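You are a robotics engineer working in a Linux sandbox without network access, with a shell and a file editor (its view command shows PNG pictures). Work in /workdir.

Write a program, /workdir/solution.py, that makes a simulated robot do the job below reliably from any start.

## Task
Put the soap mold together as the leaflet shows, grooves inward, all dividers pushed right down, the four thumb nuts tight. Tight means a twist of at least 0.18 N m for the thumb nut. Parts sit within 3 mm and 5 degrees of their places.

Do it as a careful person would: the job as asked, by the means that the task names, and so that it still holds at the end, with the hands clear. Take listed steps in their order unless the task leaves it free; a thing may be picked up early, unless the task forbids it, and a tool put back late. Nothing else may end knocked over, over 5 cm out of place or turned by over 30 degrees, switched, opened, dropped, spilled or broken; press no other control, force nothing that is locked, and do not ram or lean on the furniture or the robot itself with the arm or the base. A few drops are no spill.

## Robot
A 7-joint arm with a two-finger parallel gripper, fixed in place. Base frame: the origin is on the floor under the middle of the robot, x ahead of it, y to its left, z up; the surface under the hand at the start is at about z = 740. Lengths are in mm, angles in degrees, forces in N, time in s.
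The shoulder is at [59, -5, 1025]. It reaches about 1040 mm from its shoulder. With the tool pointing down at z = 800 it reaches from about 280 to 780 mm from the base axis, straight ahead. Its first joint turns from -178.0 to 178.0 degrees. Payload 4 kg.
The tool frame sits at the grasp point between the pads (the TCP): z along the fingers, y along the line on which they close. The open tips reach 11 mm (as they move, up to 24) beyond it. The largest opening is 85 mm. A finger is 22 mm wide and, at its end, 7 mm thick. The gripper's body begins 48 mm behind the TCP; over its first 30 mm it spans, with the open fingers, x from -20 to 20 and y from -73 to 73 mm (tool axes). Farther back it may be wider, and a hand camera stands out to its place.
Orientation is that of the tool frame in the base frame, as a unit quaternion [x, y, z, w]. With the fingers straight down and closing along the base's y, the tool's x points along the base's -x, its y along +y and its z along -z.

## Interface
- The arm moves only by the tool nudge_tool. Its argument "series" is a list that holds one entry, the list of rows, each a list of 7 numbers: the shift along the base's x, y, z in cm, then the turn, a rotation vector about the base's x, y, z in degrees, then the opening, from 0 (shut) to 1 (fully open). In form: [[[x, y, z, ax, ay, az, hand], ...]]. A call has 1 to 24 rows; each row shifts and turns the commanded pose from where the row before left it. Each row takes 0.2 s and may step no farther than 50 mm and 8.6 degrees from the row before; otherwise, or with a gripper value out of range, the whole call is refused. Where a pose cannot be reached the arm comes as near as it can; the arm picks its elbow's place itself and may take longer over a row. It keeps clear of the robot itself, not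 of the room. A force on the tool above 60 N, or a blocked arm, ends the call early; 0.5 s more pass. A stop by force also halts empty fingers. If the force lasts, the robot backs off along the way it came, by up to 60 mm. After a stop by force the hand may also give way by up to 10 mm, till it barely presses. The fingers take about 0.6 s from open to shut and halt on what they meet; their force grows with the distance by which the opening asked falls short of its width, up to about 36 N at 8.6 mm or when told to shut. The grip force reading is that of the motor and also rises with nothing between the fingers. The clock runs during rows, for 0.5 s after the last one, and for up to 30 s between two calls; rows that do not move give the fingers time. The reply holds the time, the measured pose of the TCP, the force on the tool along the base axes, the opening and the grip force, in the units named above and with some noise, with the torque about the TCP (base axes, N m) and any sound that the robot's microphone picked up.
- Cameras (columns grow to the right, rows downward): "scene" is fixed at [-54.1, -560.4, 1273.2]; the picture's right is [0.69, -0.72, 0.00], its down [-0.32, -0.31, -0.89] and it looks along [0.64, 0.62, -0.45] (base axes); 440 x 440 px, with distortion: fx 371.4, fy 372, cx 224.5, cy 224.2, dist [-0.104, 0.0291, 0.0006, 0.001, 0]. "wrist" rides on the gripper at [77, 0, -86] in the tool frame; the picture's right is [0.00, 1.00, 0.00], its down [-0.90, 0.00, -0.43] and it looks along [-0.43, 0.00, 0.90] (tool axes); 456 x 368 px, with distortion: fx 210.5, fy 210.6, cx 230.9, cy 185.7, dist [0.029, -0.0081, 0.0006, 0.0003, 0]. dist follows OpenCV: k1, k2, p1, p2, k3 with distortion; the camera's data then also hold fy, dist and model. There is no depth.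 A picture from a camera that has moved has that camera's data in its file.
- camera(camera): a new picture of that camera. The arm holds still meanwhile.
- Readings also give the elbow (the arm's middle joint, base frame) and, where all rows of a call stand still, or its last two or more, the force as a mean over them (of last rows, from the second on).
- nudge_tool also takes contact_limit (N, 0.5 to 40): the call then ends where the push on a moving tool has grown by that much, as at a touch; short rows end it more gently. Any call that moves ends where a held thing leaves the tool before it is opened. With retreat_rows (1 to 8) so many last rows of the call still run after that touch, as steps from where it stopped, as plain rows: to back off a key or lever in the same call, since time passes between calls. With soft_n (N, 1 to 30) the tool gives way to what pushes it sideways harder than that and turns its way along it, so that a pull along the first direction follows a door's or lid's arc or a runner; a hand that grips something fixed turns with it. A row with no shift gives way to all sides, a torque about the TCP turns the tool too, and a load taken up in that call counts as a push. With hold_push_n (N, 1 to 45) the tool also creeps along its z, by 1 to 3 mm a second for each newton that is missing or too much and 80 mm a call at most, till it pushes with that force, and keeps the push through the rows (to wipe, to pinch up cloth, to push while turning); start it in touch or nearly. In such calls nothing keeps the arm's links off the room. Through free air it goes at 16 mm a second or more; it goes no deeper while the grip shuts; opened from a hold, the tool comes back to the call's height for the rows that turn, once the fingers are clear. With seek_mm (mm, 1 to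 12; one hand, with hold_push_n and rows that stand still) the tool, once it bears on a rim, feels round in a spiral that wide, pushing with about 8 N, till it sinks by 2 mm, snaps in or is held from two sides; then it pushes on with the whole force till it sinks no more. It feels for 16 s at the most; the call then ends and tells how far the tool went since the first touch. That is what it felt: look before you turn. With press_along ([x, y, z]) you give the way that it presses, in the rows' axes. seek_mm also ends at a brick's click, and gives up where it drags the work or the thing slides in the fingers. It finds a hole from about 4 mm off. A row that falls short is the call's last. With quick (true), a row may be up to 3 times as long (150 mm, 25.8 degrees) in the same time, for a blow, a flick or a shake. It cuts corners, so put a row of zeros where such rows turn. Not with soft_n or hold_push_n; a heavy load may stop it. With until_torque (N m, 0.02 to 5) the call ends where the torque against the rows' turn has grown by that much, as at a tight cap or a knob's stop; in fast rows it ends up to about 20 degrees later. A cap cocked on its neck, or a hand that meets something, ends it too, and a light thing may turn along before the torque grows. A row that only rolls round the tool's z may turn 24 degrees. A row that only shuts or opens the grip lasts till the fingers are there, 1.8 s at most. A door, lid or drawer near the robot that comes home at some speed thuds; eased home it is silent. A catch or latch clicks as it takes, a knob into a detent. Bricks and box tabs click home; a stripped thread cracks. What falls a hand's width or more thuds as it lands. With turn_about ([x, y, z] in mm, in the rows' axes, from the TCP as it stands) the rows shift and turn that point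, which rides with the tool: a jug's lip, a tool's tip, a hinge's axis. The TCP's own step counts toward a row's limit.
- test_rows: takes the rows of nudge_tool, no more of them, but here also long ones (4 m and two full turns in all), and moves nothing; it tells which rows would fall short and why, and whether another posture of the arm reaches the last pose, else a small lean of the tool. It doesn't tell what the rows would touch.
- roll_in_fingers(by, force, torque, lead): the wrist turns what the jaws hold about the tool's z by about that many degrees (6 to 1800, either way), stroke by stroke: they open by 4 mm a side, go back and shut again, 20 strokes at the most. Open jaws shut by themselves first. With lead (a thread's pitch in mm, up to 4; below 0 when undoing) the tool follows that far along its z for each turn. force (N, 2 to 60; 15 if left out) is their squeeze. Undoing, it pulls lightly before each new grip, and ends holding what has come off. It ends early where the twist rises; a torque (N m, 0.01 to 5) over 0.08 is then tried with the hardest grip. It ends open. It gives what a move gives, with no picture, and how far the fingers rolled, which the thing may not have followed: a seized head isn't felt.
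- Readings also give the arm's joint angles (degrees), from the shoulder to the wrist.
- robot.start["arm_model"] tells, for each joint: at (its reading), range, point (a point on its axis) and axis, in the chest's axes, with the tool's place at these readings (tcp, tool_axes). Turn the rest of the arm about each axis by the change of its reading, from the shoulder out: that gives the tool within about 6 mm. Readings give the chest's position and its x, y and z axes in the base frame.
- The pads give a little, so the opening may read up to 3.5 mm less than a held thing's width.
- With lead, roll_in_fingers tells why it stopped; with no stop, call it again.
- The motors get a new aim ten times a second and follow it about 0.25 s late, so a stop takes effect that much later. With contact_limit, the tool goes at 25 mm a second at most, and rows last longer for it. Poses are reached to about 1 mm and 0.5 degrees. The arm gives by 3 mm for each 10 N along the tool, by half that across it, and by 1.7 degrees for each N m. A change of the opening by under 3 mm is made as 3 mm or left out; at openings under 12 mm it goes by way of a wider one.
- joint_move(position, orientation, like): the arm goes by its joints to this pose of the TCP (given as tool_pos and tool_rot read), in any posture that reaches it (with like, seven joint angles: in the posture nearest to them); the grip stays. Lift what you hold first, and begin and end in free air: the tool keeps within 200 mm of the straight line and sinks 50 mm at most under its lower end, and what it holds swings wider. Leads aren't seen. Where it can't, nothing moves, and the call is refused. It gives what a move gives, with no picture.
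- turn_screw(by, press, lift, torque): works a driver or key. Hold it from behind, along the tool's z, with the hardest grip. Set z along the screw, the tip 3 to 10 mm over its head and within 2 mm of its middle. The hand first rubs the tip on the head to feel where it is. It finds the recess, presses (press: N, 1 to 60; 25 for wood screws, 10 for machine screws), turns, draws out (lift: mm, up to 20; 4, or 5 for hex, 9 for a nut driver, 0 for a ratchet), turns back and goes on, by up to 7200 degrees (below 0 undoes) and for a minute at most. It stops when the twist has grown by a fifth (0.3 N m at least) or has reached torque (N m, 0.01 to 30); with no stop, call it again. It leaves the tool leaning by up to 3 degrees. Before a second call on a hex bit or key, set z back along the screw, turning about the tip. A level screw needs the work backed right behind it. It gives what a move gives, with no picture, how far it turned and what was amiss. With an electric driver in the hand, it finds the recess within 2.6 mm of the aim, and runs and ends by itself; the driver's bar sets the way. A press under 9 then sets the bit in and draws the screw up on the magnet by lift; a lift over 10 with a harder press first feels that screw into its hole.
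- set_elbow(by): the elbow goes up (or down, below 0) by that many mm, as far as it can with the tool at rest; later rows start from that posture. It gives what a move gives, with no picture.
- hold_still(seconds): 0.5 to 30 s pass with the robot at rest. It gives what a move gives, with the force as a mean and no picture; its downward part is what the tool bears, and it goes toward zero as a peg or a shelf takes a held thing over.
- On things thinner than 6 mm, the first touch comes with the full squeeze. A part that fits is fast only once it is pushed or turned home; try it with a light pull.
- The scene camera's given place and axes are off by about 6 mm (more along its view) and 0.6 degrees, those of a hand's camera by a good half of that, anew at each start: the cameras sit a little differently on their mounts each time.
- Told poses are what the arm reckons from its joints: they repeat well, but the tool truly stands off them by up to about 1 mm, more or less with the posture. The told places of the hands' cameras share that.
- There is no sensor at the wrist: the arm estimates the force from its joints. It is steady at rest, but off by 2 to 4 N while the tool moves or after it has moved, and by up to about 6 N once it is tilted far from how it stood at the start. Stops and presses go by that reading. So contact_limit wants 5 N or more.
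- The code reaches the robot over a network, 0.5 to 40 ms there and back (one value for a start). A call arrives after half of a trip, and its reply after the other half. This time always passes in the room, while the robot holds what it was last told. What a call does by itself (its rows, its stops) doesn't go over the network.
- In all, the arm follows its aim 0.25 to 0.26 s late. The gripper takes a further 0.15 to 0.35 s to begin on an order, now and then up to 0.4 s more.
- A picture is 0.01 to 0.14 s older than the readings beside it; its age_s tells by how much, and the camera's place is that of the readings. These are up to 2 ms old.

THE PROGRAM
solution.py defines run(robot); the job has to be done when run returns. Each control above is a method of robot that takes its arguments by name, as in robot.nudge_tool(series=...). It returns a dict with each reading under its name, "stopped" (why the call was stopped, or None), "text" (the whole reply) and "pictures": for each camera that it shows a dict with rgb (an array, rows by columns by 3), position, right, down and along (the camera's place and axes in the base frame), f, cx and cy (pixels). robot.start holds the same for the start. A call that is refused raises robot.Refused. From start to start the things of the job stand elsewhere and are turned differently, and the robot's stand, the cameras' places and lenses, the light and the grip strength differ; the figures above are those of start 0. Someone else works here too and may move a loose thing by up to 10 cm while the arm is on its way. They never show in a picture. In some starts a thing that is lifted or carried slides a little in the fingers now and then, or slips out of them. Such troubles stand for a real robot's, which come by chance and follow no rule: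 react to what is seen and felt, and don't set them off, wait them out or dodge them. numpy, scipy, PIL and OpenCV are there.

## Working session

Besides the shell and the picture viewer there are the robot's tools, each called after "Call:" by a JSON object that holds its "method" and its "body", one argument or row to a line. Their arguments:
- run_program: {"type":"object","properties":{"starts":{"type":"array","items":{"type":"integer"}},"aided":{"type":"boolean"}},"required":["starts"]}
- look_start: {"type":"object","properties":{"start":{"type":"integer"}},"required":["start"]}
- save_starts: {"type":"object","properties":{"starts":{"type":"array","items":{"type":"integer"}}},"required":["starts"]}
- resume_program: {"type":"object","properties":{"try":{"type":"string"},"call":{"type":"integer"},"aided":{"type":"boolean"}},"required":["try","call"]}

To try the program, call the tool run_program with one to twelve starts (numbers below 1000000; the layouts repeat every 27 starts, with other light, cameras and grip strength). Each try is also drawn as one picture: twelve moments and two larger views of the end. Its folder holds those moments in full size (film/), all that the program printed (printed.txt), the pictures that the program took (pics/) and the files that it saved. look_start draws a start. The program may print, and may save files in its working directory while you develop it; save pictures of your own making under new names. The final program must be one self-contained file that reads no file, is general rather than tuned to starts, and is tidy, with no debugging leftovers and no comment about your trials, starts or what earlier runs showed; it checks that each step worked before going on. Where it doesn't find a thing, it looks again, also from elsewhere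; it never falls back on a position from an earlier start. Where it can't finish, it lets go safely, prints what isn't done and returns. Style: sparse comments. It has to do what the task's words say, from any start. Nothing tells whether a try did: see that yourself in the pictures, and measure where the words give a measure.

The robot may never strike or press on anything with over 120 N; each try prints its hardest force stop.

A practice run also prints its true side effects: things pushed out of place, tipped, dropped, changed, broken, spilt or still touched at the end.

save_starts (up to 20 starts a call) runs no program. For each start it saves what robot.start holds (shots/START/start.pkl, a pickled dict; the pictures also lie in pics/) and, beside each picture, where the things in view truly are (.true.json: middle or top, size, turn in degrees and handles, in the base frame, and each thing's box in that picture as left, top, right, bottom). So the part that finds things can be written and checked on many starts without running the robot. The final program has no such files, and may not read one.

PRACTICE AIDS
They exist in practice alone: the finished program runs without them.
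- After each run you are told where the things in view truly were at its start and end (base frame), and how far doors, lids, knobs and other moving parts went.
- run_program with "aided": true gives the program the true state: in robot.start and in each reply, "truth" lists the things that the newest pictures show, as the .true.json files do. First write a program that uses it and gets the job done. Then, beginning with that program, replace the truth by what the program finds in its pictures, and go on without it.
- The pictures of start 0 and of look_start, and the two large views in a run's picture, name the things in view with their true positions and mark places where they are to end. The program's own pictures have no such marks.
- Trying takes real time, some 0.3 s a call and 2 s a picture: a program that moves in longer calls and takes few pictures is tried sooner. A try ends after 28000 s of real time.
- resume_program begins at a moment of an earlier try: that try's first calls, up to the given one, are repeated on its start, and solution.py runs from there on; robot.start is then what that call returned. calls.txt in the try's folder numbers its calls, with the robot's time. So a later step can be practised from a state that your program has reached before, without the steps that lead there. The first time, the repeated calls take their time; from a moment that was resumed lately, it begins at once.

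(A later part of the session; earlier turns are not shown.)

```bash
cd /workdir && sed -n 1,430p src/50_job.py
```

```text
# ---------------------------------------------------------------- the mold

class Seat:
    """Where a part belongs on the base.

    rims are the heights over that at which its tips, `tip` from its middle, must find an opening; rest is
    a place beside the seat where it can be pressed level; lead keeps a tip off the bottom of its groove.
    """

    def __init__(self, shape, place, rest, rims, tip=0.0, lead=0.0):
        self.shape, self.T, self.rest, self.rims, self.tip, self.lead = shape, flat(*place), rest, rims, tip, lead
        self.part = None


def seats():
    top, both = BASE_H + WALL_H, (-1, 1)
    return ([Seat(SIDE, (0, s * STUD_Y, BASE_H, 90 + 90 * s), (12, 0, STUD_TOP - BASE_H), STUD_STEPS - BASE_H, STUD_X)
             for s in both]
            + [Seat(END, (s * END_X, 0, BASE_H, 90 * s), (0, 13, WALL_H), [WALL_H], END.length / 2, 1.2) for s in both]
            + [Seat(LONG, (0, -s * LONG_Y, BASE_H, 90 + 90 * s), (0, STUD_Y - LONG_Y, WALL_H), [WALL_H], LONG.length / 2, 1.0)
               for s in both]
            + [Seat(CROSS, (s * CROSS_X, 0, BASE_H, 90), (6, 12, WALL_H), [WALL_H], CROSS.length / 2, 0.5) for s in (0, -1, 1)]
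            + [Seat(BATTEN, (s * STUD_X, 0, top, 90), (0, 65 * s, 0), STUD_STEPS - top, STUD_Y) for s in both]
            + [Seat(NUT, (x, y, top + BATTEN_H), (0, -0.45 * y, 0), [NUT_H]) for x, y in (STUDS[i] for i in (0, 3, 1, 2))])


# offsets (along the part, away from the blocked tip; across it) that are tried in turn
GROOVE_FEELERS = [(0, 0), (0.8, 0.5), (0.8, -0.5), (1.8, 0), (1, 2), (1, -2), (2.8, 0.5), (2.2, -2), (2.2, 2), (-1, 0), (3.8, 0)]
HOLE_FEELERS = [(0, 0)] + [(r * np.cos(a), r * np.sin(a)) for r, count, first in ((1.3, 6, 0), (2.4, 6, 0.5), (2.6, 6, 0), (3.6, 12, 0.5))
                           for a in (np.argsort(np.arange(count) % 2, kind='stable') + first) * 2 * np.pi / count]
WIGGLES = [(0, 0)] + [(s * b, s * a) for b, a in ((0, 0.6), (0.7, 0), (0, 1.2), (0.7, 0.9), (0.7, -0.9), (1.4, 0))
                      for s in (1, -1)]
# heights over a rim, and offsets, through which a tip is swung until it drops in
SWING = [(2, 0, 0), (2, 0, 0), (-1.2, 0, 0), (-1.7, 0.7, 1.3), (-2, -0.7, 1.3), (-2.3, -0.7, -1.3), (-2.6, 0.7, -1.3),
         (-2.9, 0, 0), (-3.3, 0, 0)]
THREAD_H = 6.0
TORQUE = 0.3


def headroom(shape):
    """The clearance under a carried part that allows for its sliding down in the fingers."""
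    return min(shape.height, 32) + 12


class Job:
    def __init__(self, robot):
        self.arm, self.seats = Arm(robot), seats()
        self.board = self.base = None
        self.held = self.grip = self.full_grip = self.origin = None
        self.loose, self.views, self.surveys, self.white = [], [], 0, np.ones(3, np.float32)

    @property
    def placed(self):
        return [s.part for s in self.seats if s.part]

    @property
    def scene(self):
        return [self.base] + self.placed + self.loose

    def obstacles(self, but=None):
        return [Part(BOARD, self.board), Part(RACKS, self.board), Part(POSTS, self.base.T)] + [
            p for p in self.scene if p is not but]

    def floor(self, xy):
        """The height of the table, the board or the mold at this place."""
        tops = [TABLE_Z]
        for part in [Part(BOARD, self.board), self.base] + self.placed:
            local, boxes = apply(inv(part.T), (*xy, 0))[:2], part.shape.boxes
            tops += list(part.T[2, 3] + boxes[((boxes[:, 0, :2] < local) & (local < boxes[:, 1, :2])).all(1), 1, 2])
        return max(tops)

    # ------------------------------------------------------------ moving and looking

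    def go(self, T, z=TRAVEL_Z):
        """To T, over everything on the table."""
        arm, here = self.arm, self.arm.aimed
        near = norm((T - here)[:2, 3]) < 15 and norm(difference(here, T)[3:]) < 8
        stop = arm.move(*([] if near else [raised(A, z) for A in (here, T) if A[2, 3] < z - 1]), T)
        if stop == OUT_OF_REACH:
            arm.move(raised(arm.aimed, z + 60))
            arm.unfold(raised(T, z + 60))
            stop = arm.move(T)
        if not stop and norm((arm.T - T)[:3, 3]) > 3:
            log('   LAG', difference(arm.T, T))  #DBG
            arm.follow([T] * 3)
            arm.aimed = arm.T
            stop = arm.move(T)
        if stop:
            raise Trouble('the arm was stopped on its way')
        self.check_held()

    def look_at(self, point, eye_z=1000.0):
        if self.board is not None:
            point = apply(self.board, np.clip(apply(inv(self.board), point), (-480, -250, 0), (540, 130, 100)))
        if self.held:
            self.go(vantage(point, eye_z + 70, self.arm.mount, (10, 0)))
        else:
            self.arm.asked = FULL_OPENING
            self.go(vantage(point, eye_z, self.arm.mount))
        return self.look()

    def look(self):
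        view = self.arm.look()
        view.soft *= self.white
        if self.held:
            self.held.T = view.hand @ self.grip
            view.carried = [Part(self.held.shape, self.held.T)]
        keep_view(view)  #DBG
        return view

    def find_base(self):
        """Finds the base, and corrects the camera's mount and colours on it."""
        arm = self.arm
        arm.unfold(aim((500, 80, 1020), 0, 25))
        views = [self.look()]
        for y in (None, -150, 330):
            if y is not None:
                views.append(self.look_at(np.array([650, y, BOARD_Z]), 1120))
            bases = []
            for x, y, yaw in Plan(views, BASE, BOARD_Z + BASE_H, WORK_AREA).rectangles(*LINER, 3):
                bases.append(Part(BASE, flat(x, y, BOARD_Z, yaw - 180)))
                fit(views, bases[-1:], (10, 10, 6, 0.5, 0.5, 5), view_error=FIXED)
                log('    cand', describe(bases[-1]))  #DBG
            self.base = max(bases, key=lambda p: p.support, default=None)
            if self.base and self.base.support > 0.5:
                break
        else:
            raise Trouble('the base is not in sight')
        centre = self.base.T[:3, 3] * [1, 1, 0]
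        self.base.T = flat(*centre[:2], BOARD_Z, yaw_of(self.base.T))
        for offset, side, lean in (((-90, -170, 930), 0, 15), ((-30, -50, 895), 100, 0), ((-100, 0, 900), 0, 30),
                                   ((-40, 0, 885), 0, 0), ((-30, 50, 895), -100, 0), ((-90, 170, 930), 0, 15)):
            self.go(raised(aim(centre + offset, side, lean), 0), 880)
            views.append(self.look())
        before = arm.mount.copy()  #DBG
        fit(views, [self.base], (20, 20, 0.2, 0.05, 0.05, 10), reaches=(10, 7, 4, 3, 2, 1.5, 1.5),
            mount_error=(4, 4, 4, 0.4, 0.4, 0.4))
        log('base', describe(self.base), 'mount', untwist(inv(before) @ arm.mount))  #DBG
        if self.base.support < 0.55:
            raise Trouble('the base could not be measured')
        self.base.T = flat(*self.base.T[:3, 3], yaw_of(self.base.T))
        liner = apply(self.base.T, [(x, y, BASE_H) for x in (-70, 0, 70) for y in (-50, 0, 50)])
        self.white = 220 / np.median(np.vstack([v.colours(liner, []) for v in views]), axis=0).astype(np.float32)
        for view in views:
            view.soft *= self.white
        self.views = views

    def survey(self):
        """Looks over the whole table, each time from other places, for the parts that are missing."""
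        anchor = flat(*apply(self.base.T, (0, -35, 0))[:2], BOARD_Z, -90) if self.board is None else self.board
        dx, dy = ((0, 0), (45, 60), (-45, -50), (0, 100))[self.surveys % 4]
        views = [] if self.surveys else self.views
        self.surveys += 1
        for x, y in ((215, 0), (410, 30), (110, -135), (-110, -135), (-235, -40), (-400, 30), (-260, 70)):
            views.append(self.look_at(apply(anchor, (x + dx, y + dy, 20)), 1040))
        for shape in (END, LONG, CROSS, SIDE, BATTEN, NUT):
            if shape is SIDE and self.board is None:
                self.board = self.board_under_racks()
                if self.board is None:
                    return
            count = sum(s.shape is shape and not s.part for s in self.seats) - sum(p.shape is shape for p in self.loose)
            if count > 0:
                self.loose += find(shape, views, self.table_area(), self.scene, self.floor, count)
        for p in self.loose:  #DBG
            log('  loose', describe(p))  #DBG

    def table_area(self):
        if self.board is None:
            return WORK_AREA
        corners = apply(self.board, [(x, y, 0) for x in TABLE_AREA[::2] for y in TABLE_AREA[1::2]])[:, :2]
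        return (*np.sort(corners, axis=0)[:2].mean(0), *np.sort(corners, axis=0)[2:].mean(0))

    def board_under_racks(self):
        boards = [flat(*p.T[:2, 3], BOARD_Z, wrap(2 * yaw_of(p.T)) / 2 - 90) @ flat(-slot, 0, 0)
                  for p in self.loose for slot in RACK_SLOTS[p.shape.name]]

        def misfit(T):
            return sum(min(20, *(norm(apply(T, (x, 0, 0))[:2] - p.T[:2, 3]) for x in RACK_SLOTS[p.shape.name]))
                       for p in self.loose)
        return min(boards, key=misfit) if len(self.loose) > 2 else None

    def shift_mold(self, T):
        change = flat(*T[:2, 3], BOARD_Z, yaw_of(T)) @ inv(self.base.T)
        for part in [self.base] + self.placed:
            part.T = change @ part.T

    def drawn_mold(self):
        """The mold so far as one rigid part, with everything exactly in its seat."""
        return merged([self.base] + [Part(s.shape, self.base.T @ s.T) for s in self.seats if s.part])

    def track_mold(self, views, start=None):
        """Corrects the mold's pose as a whole; tells whether the views bear it out."""
        mold = self.drawn_mold()
        if start is not None:
            mold.T = start
        fit(views, [mold], (5, 5, 0.1, 0.05, 0.05, 2), self.loose, (4, 2.5, 1.5, 1.5))
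        log('  track', describe(mold), 'moved', untwist(inv(self.base.T) @ mold.T))  #DBG
        if mold.support > 0.5:
            self.shift_mold(mold.T)
        return mold.support > 0.5

    def search_mold(self, views):
        """Finds the mold anew, by its liner or by the top of a side."""
        area, starts = around(self.base.T[:2, 3], 240), []
        if self.seats[0].part:
            for x, y, yaw in Plan(views, SIDE, BOARD_Z + BASE_H + WALL_H, area).rectangles(SIDE.length, SIDE.width, 4):
                starts += [flat(x, y, BOARD_Z, yaw - 180) @ flat(0, s * STUD_Y, 0) for s in (-1, 1)]
        for x, y, yaw in Plan(views, BASE, BOARD_Z + BASE_H, area).rectangles(*LINER, 2):
            starts.append(flat(x, y, BOARD_Z, yaw - 180))
        molds = [Part(self.drawn_mold().shape, T) for T in starts]
        for mold in molds:
            fit(views, [mold], (10, 10, 0.5, 0.05, 0.05, 4), reaches=(6, 4, 2.5, 1.5), view_error=FIXED)
            log('    cand', describe(mold))  #DBG
        return bool(molds) and self.track_mold(views, max(molds, key=lambda p: p.support).T)

    def mold_views(self, spread=60, eye_z=1000):
        points = [apply(self.base.T, (x, -10, 60)) for x in (-spread, spread)]
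        return [self.look_at(p, eye_z) for p in sorted(points, key=lambda p: norm(p - self.arm.aimed[:3, 3]))]

    def check_mold(self):
        """Measures the mold and each part in it."""
        for spread, eye_z in ((60, 1000), (130, 1060), (30, 1120)):
            views = self.mold_views(spread, eye_z)
            if self.track_mold(views):
                break
            if self.search_mold(views):
                views = self.mold_views()
                if self.track_mold(views):
                    break
        else:
            raise Trouble('the mold is not in sight')
        for seat in self.seats:
            if seat.part:
                seat.part.T = self.base.T @ seat.T
        fit(views, [self.base] + self.placed, [(1, 1, 0.1, 0, 0, 0.3)] + [
            (1, 0.7, 1.5, 0.7, 0.5 * (p.shape is not NUT), 0.3 * (p.shape is not NUT)) for p in self.placed],
            self.loose, (3, 2, 1.5, 1.5))
        log('   base', describe(self.base))  #DBG
        log('   high', *['%.1f/%.2f' % (self.excess(s), s.part.support) for s in self.seats if s.part])  #DBG

    def excess(self, seat):
        """How far the higher tip of a placed part stands above its seat."""
        T = inv(self.base.T @ seat.T) @ seat.part.T
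        return T[2, 3] + abs(T[2, 0]) * seat.shape.length / 2

    def mold_stayed(self, view):
        mold = merged([self.base] + self.placed)
        fit([view], [mold], (5, 5, 0.1, 0.05, 0.05, 2), self.loose, view_error=2 * VIEW_ERROR)
        moved = untwist(inv(self.base.T) @ mold.T)
        log('  stayed', describe(mold), 'moved', moved)  #DBG
        return mold.support > 0.4 and norm(moved[:2]) < 3.5 and abs(moved[5]) < 1

    def inspect(self, part):
        """Measures a loose part from close by; it may have been moved."""
        self.loose.remove(part)
        shape, area = part.shape, self.table_area()
        for eye_z in (985, 985, 1060, 985):
            along, across = part.T[:3, 0] * [1, 1, 0] * 0.15 * shape.length, part.T[:3, 1] * [1, 1, 0] * 35
            if shape is NUT:
                along, across = X * 15, Y * 50
            points = [middle(part) + s * (along + across) for s in (-1, 1)]
            views = [self.look_at(p, eye_z) for p in sorted(points, key=lambda p: norm(p - self.arm.aimed[:3, 3]))]
            near = refine(part, views, self.scene, self.floor)
            log('  near', describe(near))  #DBG
            if near.support < 0.75:
                others = find(shape, views, np.clip(around(middle(part), 140), area[:2] * 2, area[2:] * 2),
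                              self.scene, self.floor, 1)
                near = others[0] if others and others[0].support > near.support + 0.05 else near
            if near.support > 0.4 and not any(overlap(near, p) for p in self.scene):
                settled, part = norm(middle(near) - middle(part)) < 40 and eye_z < 1000, near
                if settled and part.support > 0.52:
                    self.loose.append(part)
                    self.level(part, views)
                    return part, views
        raise Trouble(f'the {shape.name} is not where it was')

    def level(self, part, views):
        """Measures a part that stands squarely on the board or the table with that known."""
        floor = self.floor(middle(part)[:2])
        if tilt_of(part.T) < {NUT: 8, BATTEN: 1.5}.get(part.shape, 2) and abs(part.T[2, 3] - floor) < 3.5:
            part.T = flat(*middle(part)[:2], floor, yaw_of(part.T))
            part.slack = (4, 4, 0.3, 0.05, 0.05, 2 * (part.shape is not NUT))
        fit(views, [part], part.slack, self.scene, (2.5, 1.5, 1.5))
        log('  level', describe(part), part.slack[2])  #DBG

    # ------------------------------------------------------------ picking and laying down

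    def has_room(self, hand):
        """Whether the hand and the wrist stay over the table."""
        ends = apply(inv(self.board), apply(hand, [(0, 0, 0), (0, 0, -WRIST_TO_TCP)]))
        return ends[:, 0].min() > TABLE_AREA[0] + 35 and ends[:, 0].max() < TABLE_AREA[2] and ends[:, 1].max() < TABLE_AREA[3]

    def plan_grasp(self, part, goals):
        """The best grasp of this part that also serves at one of the goals: grasp, opening, goal, skew.

        With no goal the fingers may come askew to the part, which they turn as they shut.
        """
        shape, options = part.shape, []
        offsets = {SIDE: (35, 0, -35), BATTEN: (0, -30, 30, -55, 55)}.get(shape, (0,))
        depths = (8.5, 7, 5.5, 4) if shape is BATTEN else (32, 26, 20)
        leans = (0, 10, 20, -10) if shape is CROSS else (0, 10, 20, 30, 40, 50, -10, -20)
        skews = (0,) if goals else (0, 15, -15, 28, -28, 40, -40)
        for side, lean, offset, depth, skew, goal in product((0, 180), leans, offsets, depths, skews, goals or [None]):
            G = grasp(shape, offset, side, lean, depth, skew)
            ends = [part.T @ G] + ([goal @ G] if goals else [])
            if all(reachable(shifted(T, Z * z)) for T, top in zip(ends, (45, 90)) for z in (0, top)):
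                cost = (abs(lean) * (1 if lean > 0 else 2) + 0.3 * abs(offset - offsets[0]) + 40 * (1 - depth / depths[0])
                        + abs(skew) + sum(0.1 * abs(lean_and_roll(T)[1]) + max(0, norm(wrist_of(T)) - 705) for T in ends))
                options.append((cost, G, goal, skew))
        others, studs = self.obstacles(part), [Part(POSTS, self.base.T)]
        for _, G, goal, skew in sorted(options, key=lambda o: o[0]):
            if self.has_room(part.T @ G) and not (goals and clearance(goal @ G, shape.width + 12, studs) < 4):
                a = np.radians(abs(skew))
                for opening in (shape.width + 2 * FINGER_HALF_WIDTH * np.sin(a)) / np.cos(a) + np.array([16, 9]):
                    if all(clearance(part.T @ G, o, others) > 0.7 for o in np.linspace(opening, shape.width, 3)):
                        return G, opening, goal, skew
        return None

    def plan_nut_grasp(self, nut):
        """A grasp from which the nut can be turned upright, or halfway there: grasp and opening."""
        axis, options = nut.T[:3, 2], []
        ways = range(-90, 91, 15) if abs(axis[2]) > 0.99 else heading(axis) + np.array([0, 180])
        for way, lean in product(ways, NUT_LEANS):
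            cost = min(unrest(inv(aim((0, 0, 0), way, lean)) @ nut.T, then) for then in NUT_LEANS) + 0.8 * abs(lean)
            for opening, depth in product((42, 37), (9, 6, 4.5, 3, 1.5)):
                T = nut_grasp(nut, way, lean, depth)
                if reachable(T) and reachable(shifted(T, Z * 45)) and self.has_room(T):
                    options.append((cost + 0.1 * abs(wrap(way)) + 3 * abs(depth - 6 - abs(lean) / 15) - opening, T, opening))
        others = self.obstacles(nut)
        for _, T, opening in sorted(options, key=lambda o: o[0]):
            if clearance(T, opening, others) > 1.7:
                along = unit(np.cross(axis, T[:3, 1]))
                nut.T = pose(nut.T[:3, 3], np.c_[along, np.cross(axis, along), axis])
                nut.slack = nut.slack if axis[2] > 0.99 else (2, 2, 2, 2, 2, 0)
                return inv(nut.T) @ T, opening
        raise Trouble('a nut cannot be reached')

    def pick(self, part, views, G, opening, skew=0):
        arm, shape = self.arm, part.shape
        arm.asked = max(opening, 50)
        self.go(shifted(part.T @ G, Z * 45))
        view, again = self.look(), Part(shape, part.T)
        fit([view], [again], (2, 2, 0.5, 0.2, 0.2, 0.5), [p for p in self.scene if p is not part], (4, 2.5, 1.5), FIXED)
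        log('  above', describe(again))  #DBG
        if again.support < min(0.5, 0.6 * part.support):
            raise Trouble(f'the {shape.name} is not where it was')
        fit(views + [view], [part], part.slack, self.scene, (3, 2, 1.5))
        part.T = arm.T @ inv(view.hand) @ part.T
        log('  found', describe(part))  #DBG
        arm.grip(opening)
        goal = part.T @ G
        if arm.move(shifted(goal, Z * 36), goal, step=12, contact_limit=12):
            raise Trouble(f'the fingers met something beside the {shape.name}')
        arm.grip(0)
        rep(arm, '  gripped', goal)  #DBG
        if not shape.width - 4.2 < arm.opening < (opening - 5 if skew else shape.width + 2.2):
            raise Trouble(f'the fingers missed the {shape.name}')
        part.T, G = part.T @ flat(0, 0, 0, skew), flat(0, 0, 0, -skew) @ G
        if skew:
            part.T, G = part.T @ flat(0, G[1, 3], 0), shifted(G, -Y * G[1, 3])
        self.loose.remove(part)
        self.held, self.origin, self.full_grip = part, part.T, inv(G)
        # the pads square the part and set it in the middle; only along it and in height is it as it was seen
        self.grip = inv(G) @ twist(untwist(G @ inv(arm.T) @ part.T) * (1, 0, 1, 0, 1, 0))
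        arm.slide(Z * 45, step=15)
        self.check_held()

    def check_held(self):
        if self.held and self.arm.opening < max(1.5, self.held.shape.width - 5):
            raise Dropped('a part slipped out of the fingers')

    def release(self, rise=50):
        arm, part = self.arm, self.held
        arm.slide(Z * max(0.0, arm.T[2, 3] - arm.aimed[2, 3] - 1))
        part.T, self.held = arm.T @ self.grip, None
        arm.grip(arm.opening + 12)
        arm.move(raised(arm.aimed, arm.aimed[2, 3] + rise), step=20)
        return part

    def free_places(self, shape, near, others):
        """Poses on the board with room for this shape and the fingers, the best first."""
        deep = int(170 - max(30, 0.4 * shape.length))
        spots = apply(self.board, [(x, y, 0) for x in range(-410, 411, 10) for y in range(-deep, min(deep, 100) + 1, 10)])
        spine = np.linspace(-0.5, 0.5, 9)[:, None] * (shape.length - shape.width) * self.board[:3, 1] + Z * 8
        room = np.min([gap(spots[:, None] + spine, p).min(1) + 10 * (p.shape is RACKS)
                       for p in others if p.shape is not BOARD], axis=0) - shape.width / 2
        cost = np.linalg.norm(spots - near, axis=1) + 40 * np.maximum(0, 35 - room)
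        return [flat(*spots[i], yaw_of(self.board) + 90) for i in np.argsort(cost) if room[i] > 12]

    def lay_down(self, place):
        """Lowers the held part on to a place; a rack's slot is felt for."""
        arm, shape = self.arm, self.held.shape
        self.go(shifted(place, Z * headroom(shape)) @ inv(self.grip))
        for aside in (0, 0.8, -0.8, 1.6, -1.6, 0) if shape.name in RACK_SLOTS else (0,):
            T = place @ flat(0, aside, 0) @ inv(self.grip)
            arm.move(shifted(T, Z * (arm.aimed[2, 3] + 3 * bool(aside) - T[2, 3])))
            arm.move(shifted(T, -Z * 4), step=5, contact_limit=7)
            if arm.T[2, 3] < T[2, 3] + 6:
                break
        rep(arm, '  laid down', T)  #DBG
        part = self.release(headroom(shape) + 6)
        part.T = place
        self.loose.append(part)

    def put_back(self, near=None, keep_clear=()):
        """Frees the hand: the held part goes back to its rack, or on to a free place."""
        shape, near = self.held.shape, self.origin[:3, 3] if near is None else near
        if shape.name in RACK_SLOTS:
            return self.lay_down(self.origin)
        turns, others = [pose(), HALF_TURN], self.obstacles() + list(keep_clear)
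        if shape is NUT:
            hand = aim((0, 0, 0), 0, min(NUT_LEANS, key=lambda lean: unrest(self.grip, lean)))
            nut = hand @ self.grip
            lowest = min(apply(nut, NUT.points)[:, 2].min(),
                         apply(hand, [(x, 0, tip_length(NUT.width)) for x in (-11, 11)])[:, 2].min() - 1)
            nut = shifted(nut, -np.r_[apply(nut, Z * NUT_H / 2)[:2], lowest])
            turns = [flat(0, 0, 0, way) @ nut for way in (0, 40, -40)]
            log('  lay nut', tilt_of(nut), tilt_of(hand))  #DBG
        for place in self.free_places(shape, near, others):
            for T in (place @ R for R in turns):
                hand = T @ inv(self.grip)
                if (all(reachable(shifted(hand, Z * z), 705) for z in (0, 110))
                        and clearance(shifted(hand, Z * 4), shape.width + 12, others) > 3):
                    return self.lay_down(T)
        self.lay_down(self.origin)

    def set_aside(self, nut, views, keep_clear=()):
        """Lays a nut flat on a free place."""
```

```bash
cd /workdir && sed -n 430,850p src/50_job.py
```

```text
        """Lays a nut flat on a free place."""
        self.pick(nut, views, *self.plan_nut_grasp(nut))
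        self.put_back(None, keep_clear)

    def pull_needed(self):
        """How far the mold has to come toward the robot for the hand to stand upright over every stud."""
        for pull in range(0, 250, 2):
            studs = apply(self.base.T, [(x, y - pull, STUD_TOP + 40) for x, y in STUDS])
            if (all(norm(wrist_of(aim(p))) < (724 if pull == 0 else 719) for p in studs)
                    and apply(inv(self.board), studs)[:, 1].max() < (145 if pull == 0 else 130)):
                return pull
        raise Trouble('the mold stands out of reach')

    def bring_near(self):
        pull, arm = self.pull_needed(), self.arm
        if not pull:
            return
        swept = Part(BASE, self.base.T @ flat(0, -pull, 0))
        log('pull', pull)  #DBG
        for _ in range(8):
            nuts = [p for p in self.loose if p.shape is NUT and gap(middle(p), swept) < NUT_R + 14]
            if not nuts:
                break
            self.set_aside(*self.inspect(nuts[0]), [swept])
        self.check_mold()
        side = self.seats[0].part
        T = min((side.T @ grasp(SIDE, CROSS_X / 2, way, 0, 22) for way in (0, 180)), key=lambda T: abs(lean_and_roll(T)[1]))
        arm.asked = SIDE.width + 18
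        self.go(shifted(T, Z * 40))
        if arm.move(T, step=12, contact_limit=12):
            raise Trouble('the fingers met something beside the near side')
        arm.grip(0)
        start = arm.T
        arm.slide(-self.base.T[:3, 1] * (pull + 1), step=6)
        rep(arm, '  pulled', arm.aimed)  #DBG
        self.shift_mold(shifted(self.base.T, (arm.T - start)[:3, 3] * [1, 1, 0]))
        arm.move(arm.T)
        arm.grip(SIDE.width + 18)
        arm.slide(Z * 50, step=20)
        self.check_mold()

    # ------------------------------------------------------------ seating

    def aim_of(self, seat, like):
        """The seat's pose, taken from the parts that it engages, and turned the way of `like`."""
        T = self.base.T @ seat.T
        holders = {END: (SIDE, [(s * END_X, 5, 0) for s in (-1, 1)]), LONG: (END, [(s * LONG_Y, 1.5, 0) for s in (-1, 1)]),
                   CROSS: (LONG, [(s * CROSS_X, 0, 0) for s in (-1, 0, 1)])}
        if seat.shape in holders:
            shape, marks = holders[seat.shape]
            a, b = (min(apply(p.T, np.add(marks, Z * 0.8 * WALL_H)), key=lambda w: norm(w - T[:3, 3]))
                    for p in self.placed if p.shape is shape)
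            skew = wrap(2 * (heading(b - a) - yaw_of(T))) / 2
            T = flat(*(a + b)[:2] / 2, T[2, 3], yaw_of(T) + skew * (0.3 if seat.shape is CROSS else 1))
        if seat.shape is SIDE:
            T = T @ flat(0, -0.3, 0)
        if seat.shape is NUT:
            return flat(*T[:3, 3], heading(T[:3, 3] - SHOULDER))
        return T if T[:3, 0] @ like[:3, 0] > 0 else T @ HALF_TURN

    def rest_of(self, seat, goal):
        return shifted(goal, (self.base.T @ seat.T)[:3, :3] @ seat.rest)

    def hover(self, seat, like):
        """Brings the held part over its rest and checks that the mold is there; gives the seat's pose."""
        for _ in range(4):
            goal = self.aim_of(seat, like)
            if not reachable(shifted(goal, Z * (seat.rims[0] + 5)) @ inv(self.grip), 732):
                raise Trouble('the mold has been moved out of reach')
            T = shifted(self.rest_of(seat, goal), Z * headroom(seat.shape)) @ inv(self.grip)
            self.go(raised(T, 0), max(TRAVEL_Z, T[2, 3]))
            view = self.look()
            log('   true', truth_of(TRUE_NAME[seat.shape], self.held.T[:3, 3]), 'mine', middle(self.held))  #DBG
            if self.mold_stayed(view):
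                return goal
            self.check_mold()
        raise Trouble('the mold keeps moving')

    def pinch(self):
        """The middle of the pads' hold, in the held part's frame."""
        shape, hand = self.held.shape, inv(self.grip)
        z = shape.height - min(16, shape.height / 2)
        return hand[:3, 3] + hand[:3, 2] * (z - hand[2, 3]) / hand[2, 2]

    def pivot(self, angle):
        """Takes into account that the held part has turned between the pads."""
        self.grip = self.grip @ pose(self.pinch(), turn(Y * angle)) @ pose(-self.pinch())

    def settle(self, rest):
        """Presses the held part level on a rest, which tells how it sits in the fingers; mends a slid grip."""
        arm, shape = self.arm, self.held.shape
        for _ in range(3):
            T = rest @ inv(self.grip)
            arm.move(shifted(T, Z * min(arm.aimed[2, 3] - T[2, 3], headroom(shape) - 5)))
            touched = arm.move(shifted(T, -Z * 10), step=5, contact_limit=10)
            self.check_held()
            if not touched:
                return False
            arm.slide(-Z * 6, step=3)
            x = untwist(inv(arm.T @ self.grip) @ rest)
            self.pivot(x[4])
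            self.grip = self.grip @ flat(0, 0, rest[2, 3] - (arm.T @ self.grip)[2, 3])
            slid = (inv(self.grip) - inv(self.full_grip))[2, 3]
            log('   settle', x, 'slid %.1f' % slid, 'F', arm.force)  #DBG
            arm.move(shifted(arm.T, -Z * 0.5))
            if -3.5 < slid < min(10, shape.height / 3):
                arm.slide(Z * 5)
                return True
            arm.grip(max(shape.width + 6, 12.5))
            arm.slide(-Z * (slid - 1), step=5, contact_limit=8)
            arm.grip(0)
            self.grip = self.grip @ flat(0, 0, rest[2, 3] - (arm.T @ self.grip)[2, 3])
            log('   REGRIP', arm.opening)  #DBG
            self.check_held()
            arm.slide(Z * 5)
        return False

    def straighten(self):
        """Levels the held part lengthwise on the near side's top."""
        rests = [self.base.T @ flat(0, -STUD_Y, BASE_H + WALL_H, yaw) for yaw in (0, 180)]
        rest = min(rests, key=lambda T: abs(lean_and_roll(T @ inv(self.grip))[1]))
        self.go(shifted(rest, Z * headroom(self.held.shape)) @ inv(self.grip))
        return self.settle(rest)

    def lags(self, tip):
        """How much higher than commanded the held part's two tips are."""
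        tips = apply(self.grip, [(tip, 0, 0), (-tip, 0, 0)])
        return (apply(self.arm.T, tips) - apply(self.arm.aimed, tips))[:, 2]

    def height_over(self, goal):
        return (self.arm.T @ self.grip)[2, 3] - goal[2, 3]

    def feel_in(self, seat, goal, first):
        """Feels one tip after the other past each rim and pushes the part home; tells whether it went."""
        arm, tip = self.arm, seat.tip
        along, across, heights = 0.0, np.zeros(2), np.full(2, seat.rims[0] + 4.0)

        def hand(dx=0.0, dy=0.0):
            slope = np.degrees(np.array([0, heights[1] - heights[0], across[0] - across[1]]) / (2 * tip))
            return goal @ pose((along + dx, across.mean() + dy, heights.mean()), turn(slope)) @ inv(self.grip)

        def passes(i, rim, path):
            for moves in (SWING, [(-min(6.0, rim - 1), 0, 0)]):
                for height, dx, dy in moves:
                    heights[i] = rim + height
                    path.append(hand(dx, dy))
                arm.follow(path)
                path, lag = [], self.lags(tip)[i]
                log('    feel', rim, i, height, np.array([along, across[i]]), 'lag', self.lags(tip), 'F', arm.force)  #DBG
                if lag > 1.6:
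                    lever_arm, yielded = (1 - 2 * i) * tip - self.pinch()[0], max(0.0, -height - lag - 0.6)
                    self.pivot(-np.degrees(0.7 * yielded * lever_arm / max(abs(lever_arm), tip) ** 2))
                    return False
            return True

        arm.move(shifted(arm.aimed, Z * max(0.0, hand()[2, 3] - arm.aimed[2, 3])), hand(), step=15)
        for rim in seat.rims:
            heights[:] = rim + 2.5
            if arm.move(hand(), step=5, contact_limit=10):
                return False
            for i in (first, 1 - first):
                away = 2 * i - 1
                centre = (along + seat.lead * away * (1 + (i != first)), across[i])
                for back, aside in GROOVE_FEELERS if seat.lead else HOLE_FEELERS:
                    heights[i] = rim + 2
                    lifted = hand()
                    along, across[i] = centre[0] + back * away, centre[1] + aside
                    if passes(i, rim, [lifted]):
                        break
                else:
                    return False
            along -= seat.lead * away
            heights[:] = max(rim - 9, 1)
            arm.follow([hand()])
            heights[:] = max(rim - 12, 1)
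            arm.follow([hand()])
            log('    step %.1f' % heights[0], 'lag', self.lags(tip), 'F', arm.force)  #DBG
            if self.lags(tip).max() > 2.6:
                return False
        centre = (along, across.copy())
        for back, aside in WIGGLES if seat.shape is CROSS else WIGGLES[:4]:
            heights[:] = self.height_over(goal) + 2 * bool(back or aside)
            along, across = centre[0] + back, centre[1] + aside
            arm.follow([hand()] * 2)
            heights[:] = -4
            arm.move(hand(), step=3, contact_limit=11)
            log('    sink', (back, aside), 'level %.1f' % self.height_over(goal), 'lag', self.lags(tip), 'F', arm.force)  #DBG
            if self.height_over(goal) < 3:
                arm.move(shifted(arm.T, -Z * 10), step=3)
                log('    press', 'level %.1f' % self.height_over(goal), 'lag', self.lags(tip), 'F', arm.force)  #DBG
                if self.height_over(goal) < 1.5:
                    return True
        return False

    def feel_on(self, seat, goal):
        """Feels the held nut over the stud's tip and down to the thread; tells whether it went."""
        arm, rim = self.arm, seat.rims[0]

        def hand(offset, height):
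            return goal @ flat(*offset, height) @ inv(self.grip)

        last = (0, 0)
        arm.move(shifted(arm.aimed, Z * (rim + 4 - self.height_over(goal))), hand(last, rim + 4), step=15)
        for offset in HOLE_FEELERS:
            arm.follow([hand(last, rim + 2)] + [hand(offset, rim + z) for z in (2, 2, -1, -4)])
            last = offset
            log('    feel nut', np.array(offset), 'level %.1f' % self.height_over(goal), 'F', arm.force)  #DBG
            if self.height_over(goal) < rim - 2.2:
                arm.move(hand(offset, THREAD_H - 3), step=2)
                log('    thread', 'level %.1f' % self.height_over(goal), 'F', arm.force)  #DBG
                if self.height_over(goal) < THREAD_H + 2:
                    return True
        return False

    def insert(self, seat, like):
        """Brings the held part into its seat, a nut only on to its thread; gives the seat's pose."""
        for attempt in range(4):
            level = attempt > 0 and seat.shape in (END, CROSS) and self.straighten()
            goal = self.hover(seat, like)
            first = (attempt + ((goal @ inv(self.grip))[:3, 0] @ goal[:3, 0] < 0)) % 2
            if level or self.settle(self.rest_of(seat, goal)):
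                if self.feel_on(seat, goal) if seat.shape is NUT else self.feel_in(seat, goal, int(first)):
                    return goal
            self.look()  #DBG
            log('   FAILED', truth_of(TRUE_NAME[seat.shape], self.held.T[:3, 3]), 'mine', middle(self.held))  #DBG
            self.check_held()
            self.arm.slide(Z * (seat.rims[0] + 25 - self.height_over(goal)), step=8)
            self.check_mold()
        raise Trouble(f'the {seat.shape.name} does not go in')

    def press_down(self, seat):
        """Presses on a placed part with the fingertips; gives how far it still stands above its seat."""
        arm, shape, excess = self.arm, seat.shape, []
        arm.asked = 0.0
        for x in (0,) if shape is NUT else (-0.3 * shape.length, 0.3 * shape.length):
            top = apply(self.base.T @ seat.T, (x, 0, shape.height))
            T = aim(top + Z * (tip_length(0) - 1), heading(top))
            self.go(raised(shifted(T, Z * 30), 0), 890)
            arm.move(shifted(T, -Z * 5), step=5, contact_limit=10)
            arm.slide(-Z * 8, step=3)
            excess.append(arm.T[2, 3] - T[2, 3])
            arm.slide(Z * 35)
        log('  PRESS', shape.name, np.array(excess))  #DBG
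        return max(excess)

    def verify(self, newest):
        """Presses down whatever looks high; the newest part counts as loose again if it stays so."""
        self.check_mold()
        for seat in self.seats:
            if seat.part and seat.shape is not NUT and (
                    self.excess(seat) > 2 or seat.part.support < 0.5 if seat is newest else self.excess(seat) > 3.5):
                if self.press_down(seat) > 2 and seat is newest:
                    self.loose.append(seat.part)
                    seat.part = None
                    raise Trouble(f'the {seat.shape.name} is not right down')

    # ------------------------------------------------------------ nuts

    def nut_hand(self, seat, height, roll=0.0):
        """The hand around a nut that is this high over its seat, with the fingertips clear of the batten."""
        p = np.r_[seat.part.T[:2, 3], (self.base.T @ seat.T)[2, 3] + height + 6 + tip_length(NUT.width) - 1]
        return aim(p, heading(p - SHOULDER) + roll)

    def cinch(self, seat, height):
        """Turns a nut on with the hardest grip; tells whether it became so tight that the pads slipped.

        The fingers part as they climb a corner of the nut, which takes about twice the twist asked for.
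        """
        arm, openings, slipped = self.arm, [], 0
        arm.move(self.nut_hand(seat, height, 75))
        arm.grip(0)
        if arm.opening < NUT.width - 6:
            seat.part = None
            raise Dropped('a nut is not on its stud')
        while len(openings) < 30 and slipped < 7 and not arm.spin(-5):
            openings.append(arm.opening)
            slipped += bool(slipped or arm.opening > min(openings) + 1.15)
        log('  cinch', slipped, openings, 'yaw', self.look() and truth_of('thumb nut', seat.part.T[:3, 3]))  #DBG
        arm.grip(NUT.width + 10)
        return slipped == 7

    def screw(self, seat, height, loose=True):
        """Runs the nut between the fingers down from this height; tells whether it came tight at the bottom."""
        arm, tight = self.arm, False
        for _ in range(8):
            if loose:
                rolled, stop = arm.roll(720, TORQUE)
                height -= rolled / 360
                loose = not stop and height > 0.05
                arm.slide(Z * (self.nut_hand(seat, max(0.0, height)) - arm.aimed)[2, 3])
            else:
                tight = self.cinch(seat, max(0.0, height))
                if tight or height < -2:
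                    break
                height, loose = height - 0.4, True
        log('  screwed', height, tight)  #DBG
        arm.move(raised(arm.aimed, arm.aimed[2, 3] + 40), step=20)
        return tight and height < 1.5

    def tighten(self, seat):
        """Feels whether a nut is on its stud, right down and tight, and makes it so."""
        arm = self.arm
        for attempt in range(4):
            height = max(0.0, self.press_down(seat))
            arm.asked = NUT.width + 14
            T = self.nut_hand(seat, height)
            self.go(shifted(T, Z * 25), 890)
            if arm.move(T, step=8, contact_limit=10):
                raise Trouble('the fingers met something beside a nut')
            if attempt > 1 and height > 2:
                height -= arm.roll(-432, 2 * TORQUE)[0] / 360
            if self.screw(seat, height, attempt > 1):
                return
        raise Trouble('a nut does not come tight')

    # ------------------------------------------------------------ steps

    def next_loose(self, seat):
        for _ in range(3):
            parts = [p for p in self.loose if p.shape is seat.shape]
            if parts and self.board is not None:
                goal = self.base.T @ seat.T
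                return min(parts, key=lambda p: norm(p.T[:3, 3] - goal[:3, 3])
                           + 1000 * (p.shape is END and p.T[:3, 0] @ goal[:3, 0] < 0))
            self.survey()
        raise Trouble(f'no {seat.shape.name} is in sight')

    def fetch(self, seat):
        """Picks up a part for this seat; gives the pose in which it is to go there."""
        part, goal = self.next_loose(seat), self.base.T @ seat.T
        goals = [goal] if seat.shape in (SIDE, END) else [goal, goal @ HALF_TURN]
        for _ in range(4):
            part, views = self.inspect(part)
            if part.shape is NUT:
                self.pick(part, views, *self.plan_nut_grasp(part))
                if unrest(self.grip, 0) < 2.5:
                    return goal
                self.put_back()
                continue
            plan = self.plan_grasp(part, goals) or part.shape in (SIDE, BATTEN) and self.plan_grasp(part, [])
            if not plan:
                break
            G, opening, way, skew = plan
            log('  plan', untwist(G @ inv(aim((0, 0, 0)))), opening, skew, way is None)  #DBG
            self.pick(part, views, G, opening, skew)
            if way is not None:
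                return way
            self.put_back(goal[:3, 3])
        raise Trouble(f'the {seat.shape.name} cannot be reached')

    def fill(self, seat):
        if self.seats[0].part:
            self.bring_near()
        goal = self.insert(seat, self.fetch(seat))
        if seat.shape is NUT:
            seat.part, self.held = self.held, None
            seat.part.T = goal
            keep_job(self, 'nut')  #DBG
            if not self.screw(seat, THREAD_H):
                self.check_mold()
                self.tighten(seat)
        else:
            seat.part = self.release()
            seat.part.T = goal
        self.verify(seat)

    def recover(self, trouble):
        """Frees the hand and lifts it clear."""
        arm = self.arm
        if isinstance(trouble, Dropped):
            self.held = None
        if self.held:
            self.put_back()
        arm.grip(max(arm.asked, arm.opening + 10))
        arm.move(raised(arm.aimed, TRAVEL_Z), step=20)
        self.check_mold()

    def run(self):
        self.find_base()
        self.survey()
        self.assemble()

    def assemble(self):
        """Fills the seats in their order and then goes over the nuts once more."""
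        unchecked, troubles, trouble = [s for s in self.seats if s.shape is NUT], {}, None
        while unchecked:
            seat = next((s for s in self.seats if not s.part), unchecked[0])
            log('=== seat', self.seats.index(seat), seat.shape.name, 'call', self.arm.robot.calls, self.arm.reading['joint angles'])  #DBG
            keep_job(self, '%d_%d' % (self.seats.index(seat), self.arm.robot.calls))  #DBG
            try:
                if trouble:
                    self.recover(trouble)
                    trouble = None
                if seat.part:
                    self.bring_near()
                    self.tighten(seat)
                    self.check_mold()
                    unchecked.remove(seat)
                else:
                    self.fill(seat)
            except Trouble as error:
                log('RETRY', error)  #DBG
                trouble, troubles[seat] = error, troubles.get(seat, 0) + 1
                if troubles[seat] > 6:
                    raise


def run(robot):
    robot = Spy(robot)  #DBG
    job = Job(robot)
    try:
        job.run()
        print('Done. cpu %d' % time.process_time())
    except Trouble as trouble:
        log('TROUBLE', trouble)  #DBG
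        print(f'Not done: {trouble}.', sum(bool(s.part) for s in job.seats), 'cpu %d' % time.process_time())
```

```bash
cd /workdir && for f in dev/dbg.py dev/env.py dev/drops.py dev/e10.py dev/e11.py dev/ev.sh dev/mk.sh dev/mkr.sh dev/sub.py dev/vw.py /tmp/f3.py; do echo "#### $f"; cat $f; done; ls runs | tail -30
```

```text
#### dev/dbg.py

import pickle,time
cv2.setNumThreads(1)
np.set_printoptions(precision=2,suppress=True,linewidth=250)
KNOWN={'time_s','tool_pos','tool_rot','contact_force','mean force','ft_torque','grip_width','gripper_force','joint angles','elbow','chest position','chest axes','fingers rolled','strokes','stopped','sound','','taken','stops so far',"joints allow a turn about the tool's z of"}
SPY=[None];LOGF=[None]
class Spy:
    def __init__(s,robot): s.r=robot;s.start=robot.start;s.calls=0;s.t=robot.start['time_s'];s.truth=robot.start.get('truth');s.n=0;s.Refused=robot.Refused;SPY[0]=s
    def __getattr__(s,k):
        f=getattr(s.r,k)
        def g(**kw):
            r=f(**kw);s.calls+=1;s.t=r.get('time_s',s.t)
            if k=='camera': s.truth=r.get('truth')
            if r.get('sound'): log('   SOUND',r['sound'])
            if r.get('stopped') and 'contact_limit' not in kw: log('   STOP',r['stopped'])
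            for l in r.get('text','').split('\n'):
                if l.split(':')[0].strip() not in KNOWN and not l.startswith('stopped'): log('   TEXT',l)
            return r
        return g
def log(*a):
    if SPY[0] is None:
        if LOGF[0]: print(*a)
        return
    if LOGF[0] is None: LOGF[0]=open('log.txt','w')
    print('%4d'%SPY[0].t,*a,file=LOGF[0],flush=True)
def keep_view(v):
    s=SPY[0];s.n+=1
    pickle.dump(dict(jpg=cv2.imencode('.png',v.rgb.astype(np.uint8))[1],hand=v.hand,mount=v.mount.copy(),focal=v.focal,centre=v.centre,dist=v.dist,gripper=v.gripper.boxes,white=getattr(v,'soft').mean((0,1))/v.rgb.mean((0,1)),carried=[(p.shape.name,p.T) for p in v.carried],truth=s.truth,call=s.calls),open('v%03d.pkl'%s.n,'wb'))
    log('      view',s.n,'call',s.calls)
SH={'mold base':BASE,'grooved side':SIDE,'mold end':END,'long divider':LONG,'cross divider':CROSS,'clamp batten':BATTEN,'thumb nut':NUT}
def describe(p):
    R=turn(-Z*yaw_of(p.T))@p.T[:3,:3];s='%s %s yaw %.2f rp %s sup %.2f/%d'%(p.shape.name,np.round(p.T[:3,3],1),yaw_of(p.T),np.round(rotvec(R)[:2],1),p.support,p.seen)
    tr=[t for t in (SPY[0] and SPY[0].truth or []) if SH.get(t['name']) is p.shape or (t['name']=='mold base' and p.shape.name=='mold')]
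    if tr:
        c=apply(p.T,(0,0,44 if p.shape.name in('mold','base') else p.shape.height/2));t=min(tr,key=lambda t:norm(c-t['centre']))
        s+=' | true d %s yaw %d tilt %d'%(np.round(c-t['centre'],1),t['yaw'],t['tilt'])
    return s
def show(p,tag=''): print(tag,describe(p))
def rep(a,tag,goal=None):
    r=a.reading
    e='' if goal is None else 'err %s %s'%(a.T[:3,3]-goal[:3,3],rotvec(a.T[:3,:3]@goal[:3,:3].T))
    log(tag,a.T[:3,3],e,'F',r['contact_force'],r['ft_torque'],'w',r['grip_width'],r['gripper_force'],r['stopped'] or '')
def truth_parts(tr):
    out=[]
    for t in tr:
        if t['name'] in SH:
            s=SH[t['name']];c=t['centre']
            out.append(Part(s,flat(c[0],c[1],t['foot_top_z'][0] if t['tilt']==0 else c[2]-s.height/2,t['yaw']+(90 if s is BATTEN else 0))))
    return out
def truth_of(name,p):
    tr=[t for t in (SPY[0].truth or []) if t['name']==name]
    return min(tr,key=lambda t:norm(np.array(t['centre'])-p)) if tr else None
SHAPES={s.name:s for s in (BOARD,BASE,SIDE,END,LONG,CROSS,BATTEN,NUT)}
def keep_job(j,tag):
    P=lambda p:None if p is None else (p.shape.name,p.T,p.slack)
    pickle.dump(dict(board=j.board,white=j.white,origin=j.origin,full_grip=j.full_grip,base=P(j.base),held=P(j.held),grip=j.grip,loose=[P(p) for p in j.loose],seats=[P(s.part) for s in j.seats],mount=j.arm.mount,aimed=j.arm.aimed,asked=j.arm.asked,call=SPY[0].calls),open('job_%s.pkl'%tag,'wb'))
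def load_job(j,d):
    def P(x):
        if x is None: return None
        p=Part(SHAPES[x[0]],np.array(x[1]));p.slack=x[2];return p
    j.board,j.base,j.held=d['board'],P(d['base']),P(d['held']);j.white,j.origin,j.full_grip=d['white'],d['origin'],d['full_grip'];j.grip=d['grip'];j.loose=[P(x) for x in d['loose']];j.surveys=1
    for s,x in zip(j.seats,d['seats']): s.part=P(x)
    j.arm.mount,j.arm.aimed,j.arm.asked=d['mount'],d['aimed'],d['asked'];SPY[0].calls=d['call']
TRUE_NAME={v:k for k,v in SH.items()}
VERBOSE=False
#### dev/env.py
import glob,sys,os,json
os.chdir('/workdir');sys.path.insert(0,'dev')
for f in sorted(glob.glob('src/[0-8]*.py'))+['dev/dbg.py','dev/draw.py']: exec(compile(open(f).read(),f,'exec'))
from pk import sheet
from PIL import Image
BYNAME={s.name:s for s in (BASE,SIDE,END,LONG,CROSS,BATTEN,NUT)}
def loadv(run,n,mount=None):
    d=pickle.load(open('%s/v%03d.pkl'%(run,n),'rb'))
    v=View(dict(rgb=cv2.imdecode(d['jpg'],1),f=d['focal'][0],fy=d['focal'][1],cx=d['centre'][0],cy=d['centre'][1],dist=d['dist']),d['hand'],85,d['mount'] if mount is None else mount)
    v.gripper.boxes=d['gripper'];v.carried=[Part(BYNAME[k],T) for k,T in d['carried']];v.soft*=d.get('white',1);v.truth=d['truth'];return v
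#### dev/drops.py
exec(open('/workdir/dev/env.py').read())
import re
class FakeRobot:
    def __init__(s): s.start=pickle.load(open('shots/0/start.pkl','rb'))
def offline_job(d):
    j=Job(FakeRobot());SPY[0]=type('S',(),dict(calls=0,truth=None,t=0))();load_job(j,d);SPY[0]=None;return j
def drops():
    for f in sorted(glob.glob('runs/019_*/log.txt')):
        run=os.path.dirname(f);prev={}
        for l in open(f):
            m=re.search(r'DROP (.*?) (\d+) \[(.*?)\] (\d+) (.*)',l)
            if m: yield run,BYNAME[m.group(1)],np.array(m.group(3).split(),float),int(m.group(4)),eval(m.group(5))
def load_drop(run,n):
    j=offline_job(pickle.load(open('%s/job_drop%d.pkl'%(run,n),'rb')))
    return j,[loadv(run,n+k) for k in range(4)]
#### dev/e10.py

import random
def drop_test(job,seat,rng):
    arm=job.arm
    parts=[p for p in job.loose if p.shape is seat.shape]
    like=job.fetch(seat)
    # back down to 15 mm over the pick, then carry on as usual and open on the way
    arm.slide(-Z*25,step=15)
    goal=job.aim_of(seat,like) if seat.shape is SIDE or job.seats[3].part and seat.shape is LONG else job.base.T@seat.T
    T=shifted(goal,Z*100)@inv(job.grip)
    if abs(lean_and_roll(T)[1])>150: T=shifted(goal@HALF_TURN,Z*100)@inv(job.grip)
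    path=[arm.aimed]
    for g in (shifted(arm.aimed,Z*25),raised(arm.aimed,TRAVEL_Z),raised(T,TRAVEL_Z)): path+=between(path[-1],g,45)
    path=path[1:24];k=rng.randint(0,min(len(path)-2,10))
    rows=[]
    for i,T in enumerate(path[:k+3]):
        row=np.round(difference(arm.aimed,T)/ROW_UNITS,2)
        arm.aimed=pose(arm.aimed[:3,3]+10*row[:3],turn(row[3:])@arm.aimed[:3,:3])
        rows.append([float(v) for v in (*row,(seat.shape.width+9)/85 if i>=k else 0)])
    arm.reading=arm.robot.nudge_tool(series=[rows]);arm.asked=seat.shape.width+9
    if arm.reading['stopped']: arm.aimed=arm.T
    at=(arm.T@job.grip)[:3,3];job.held=None
    arm.move(raised(arm.aimed,TRAVEL_Z))
    n0=SPY[0].n
    for d in ((0,-60),(50,0),(0,60),(-50,0)): job.look_at(np.r_[at[:2]+d,770],1030)
    log('DROP',seat.shape.name,k,at,n0+1,[ (t['centre'],t['yaw'],t['tilt']) for t in SPY[0].truth if SH.get(t['name']) is seat.shape])
    keep_job(job,'drop%d'%(n0+1))

def run(robot):
    robot=Spy(robot); job=Job(robot)
    rng=random.Random(int(sum(robot.start['tool_pos'])*10))
    job.find_base(); job.survey()
    mode=MODES[min(MODES,key=lambda k:norm(np.array(k)-robot.start['tool_pos']))]
    def attempt(f,*a):
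        for _ in range(2):
            try: return f(*a)
            except Trouble as e:
                log('TROUBLE',e)
                try: job.recover(e)
                except Trouble as e: log('TROUBLE',e)
    if mode=='nuts':
        for i in (0,1,9,10,11,12): attempt(job.fill,job.seats[i])
        for i in (11,12): attempt(job.tighten,job.seats[i])
    elif mode=='dividers':
        for i in range(4): attempt(job.fill,job.seats[i])
        for i in range(4,9): attempt(drop_test,job,job.seats[i],rng)
    else:
        for i in range(9): attempt(drop_test,job,job.seats[i],rng)
    print('end')
#### dev/e11.py

def run(robot):
    robot=Spy(robot); job=Job(robot)
    job.find_base(); job.survey(); job.check_mold()
    for shape in (SIDE,END):
        for p in [p for p in job.loose if p.shape is shape]:
            p,views=job.inspect(p)
    job.check_mold()
    print('end')
#### dev/ev.sh
#!/bin/bash
cd /workdir; for d in runs/$1_start${2:-*}; do echo "--- $d"; grep -vE "TEXT (taken|joints|stopped)|twist at the wrist" $d/log.txt | grep -E "RETRY|TROUBLE|FAILED|PRESS [^n]|REGRIP|screwed.*False|SOUND|STOP|SHORT|TEXT|lay nut" | cut -c1-${W:-120} | head -${N:-14}; done
#### dev/mk.sh
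#!/bin/bash
cd /workdir; cat src/[0-8]*.py dev/dbg.py "$@" > solution.py; python3 -m py_compile solution.py
#### dev/mkr.sh
#!/bin/bash
# mkr.sh job.pkl extra.py
cd /workdir; python3 -c "import sys;print('\nJOB='+repr(open(sys.argv[1],'rb').read()))" $1 > /tmp/job.py; dev/mk.sh /tmp/job.py $2
#### dev/sub.py
def sub(a,b,f='50_job'):
    f='/workdir/src/%s.py'%f
    s=open(f).read(); assert s.count(a)==1,(f,s.count(a),a); open(f,'w').write(s.replace(a,b,1))
def between(a,b,new,f='50_job'):
    f='/workdir/src/%s.py'%f
    s=open(f).read(); i=s.index(a); j=s.index(b,i) if b else len(s); open(f,'w').write(s[:i]+new+s[j:])
#### dev/vw.py
import sys,pickle,cv2,glob
sys.path.insert(0,'/workdir/dev')
from pk import sheet
# vw.py cols scale run:n,n,n ...
ims=[];lab=[]
for a in sys.argv[3:]:
    r,ns=a.split(':');r=glob.glob('/workdir/runs/*'+r)[0]
    for n in ns.split(','): ims.append(cv2.imdecode(pickle.load(open('%s/v%03d.pkl'%(r,int(n)),'rb'))['jpg'],1));lab.append(r.split('/')[-1]+' '+n)
sheet(ims,'/workdir/v/a.png',int(sys.argv[1]),float(sys.argv[2]),lab)
#### /tmp/f3.py
exec(open('/workdir/dev/drops.py').read())
k,m=int(sys.argv[1]),int(sys.argv[2])
for i,(run,shape,at,n,truth) in enumerate(drops()):
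    if i%m!=k: continue
    j,views=load_drop(run,n);t0=time.time()
    new=[t for t in truth if not any(norm(middle(p)-t[0])<10 for p in j.scene)]
    r=find(shape,views,around(at,200),j.scene,j.floor,1,True)
    if not r or not new: print(run[14:],n,shape.name[:5],'NONE',new,flush=True);continue
    p=r[0];t=min(new,key=lambda t:norm(middle(p)-t[0]));e=norm(middle(p)-t[0])
    print(run[14:],n,shape.name[:5],'OK ' if e<4 and abs(tilt_of(p.T)-t[2])<5 else 'BAD','e %.1f'%e,'tilt %.0f/%d yaw %.0f/%d'%(tilt_of(p.T),t[2],yaw_of(p.T),t[1]),'sup %.2f m %.2f'%(p.support,p.merit),'t %.0f'%(time.time()-t0),flush=True)
016_start22
017_start13
017_start14
017_start16
017_start18
017_start19
017_start2
017_start20
017_start21
017_start4
017_start7
018_start13
019_start10
019_start11
019_start12
019_start14
019_start15
019_start17
019_start3
019_start4
019_start5
019_start6
019_start8
019_start9
020_start18
020_start2
020_start20
020_start4
020_start5
020_start6
```

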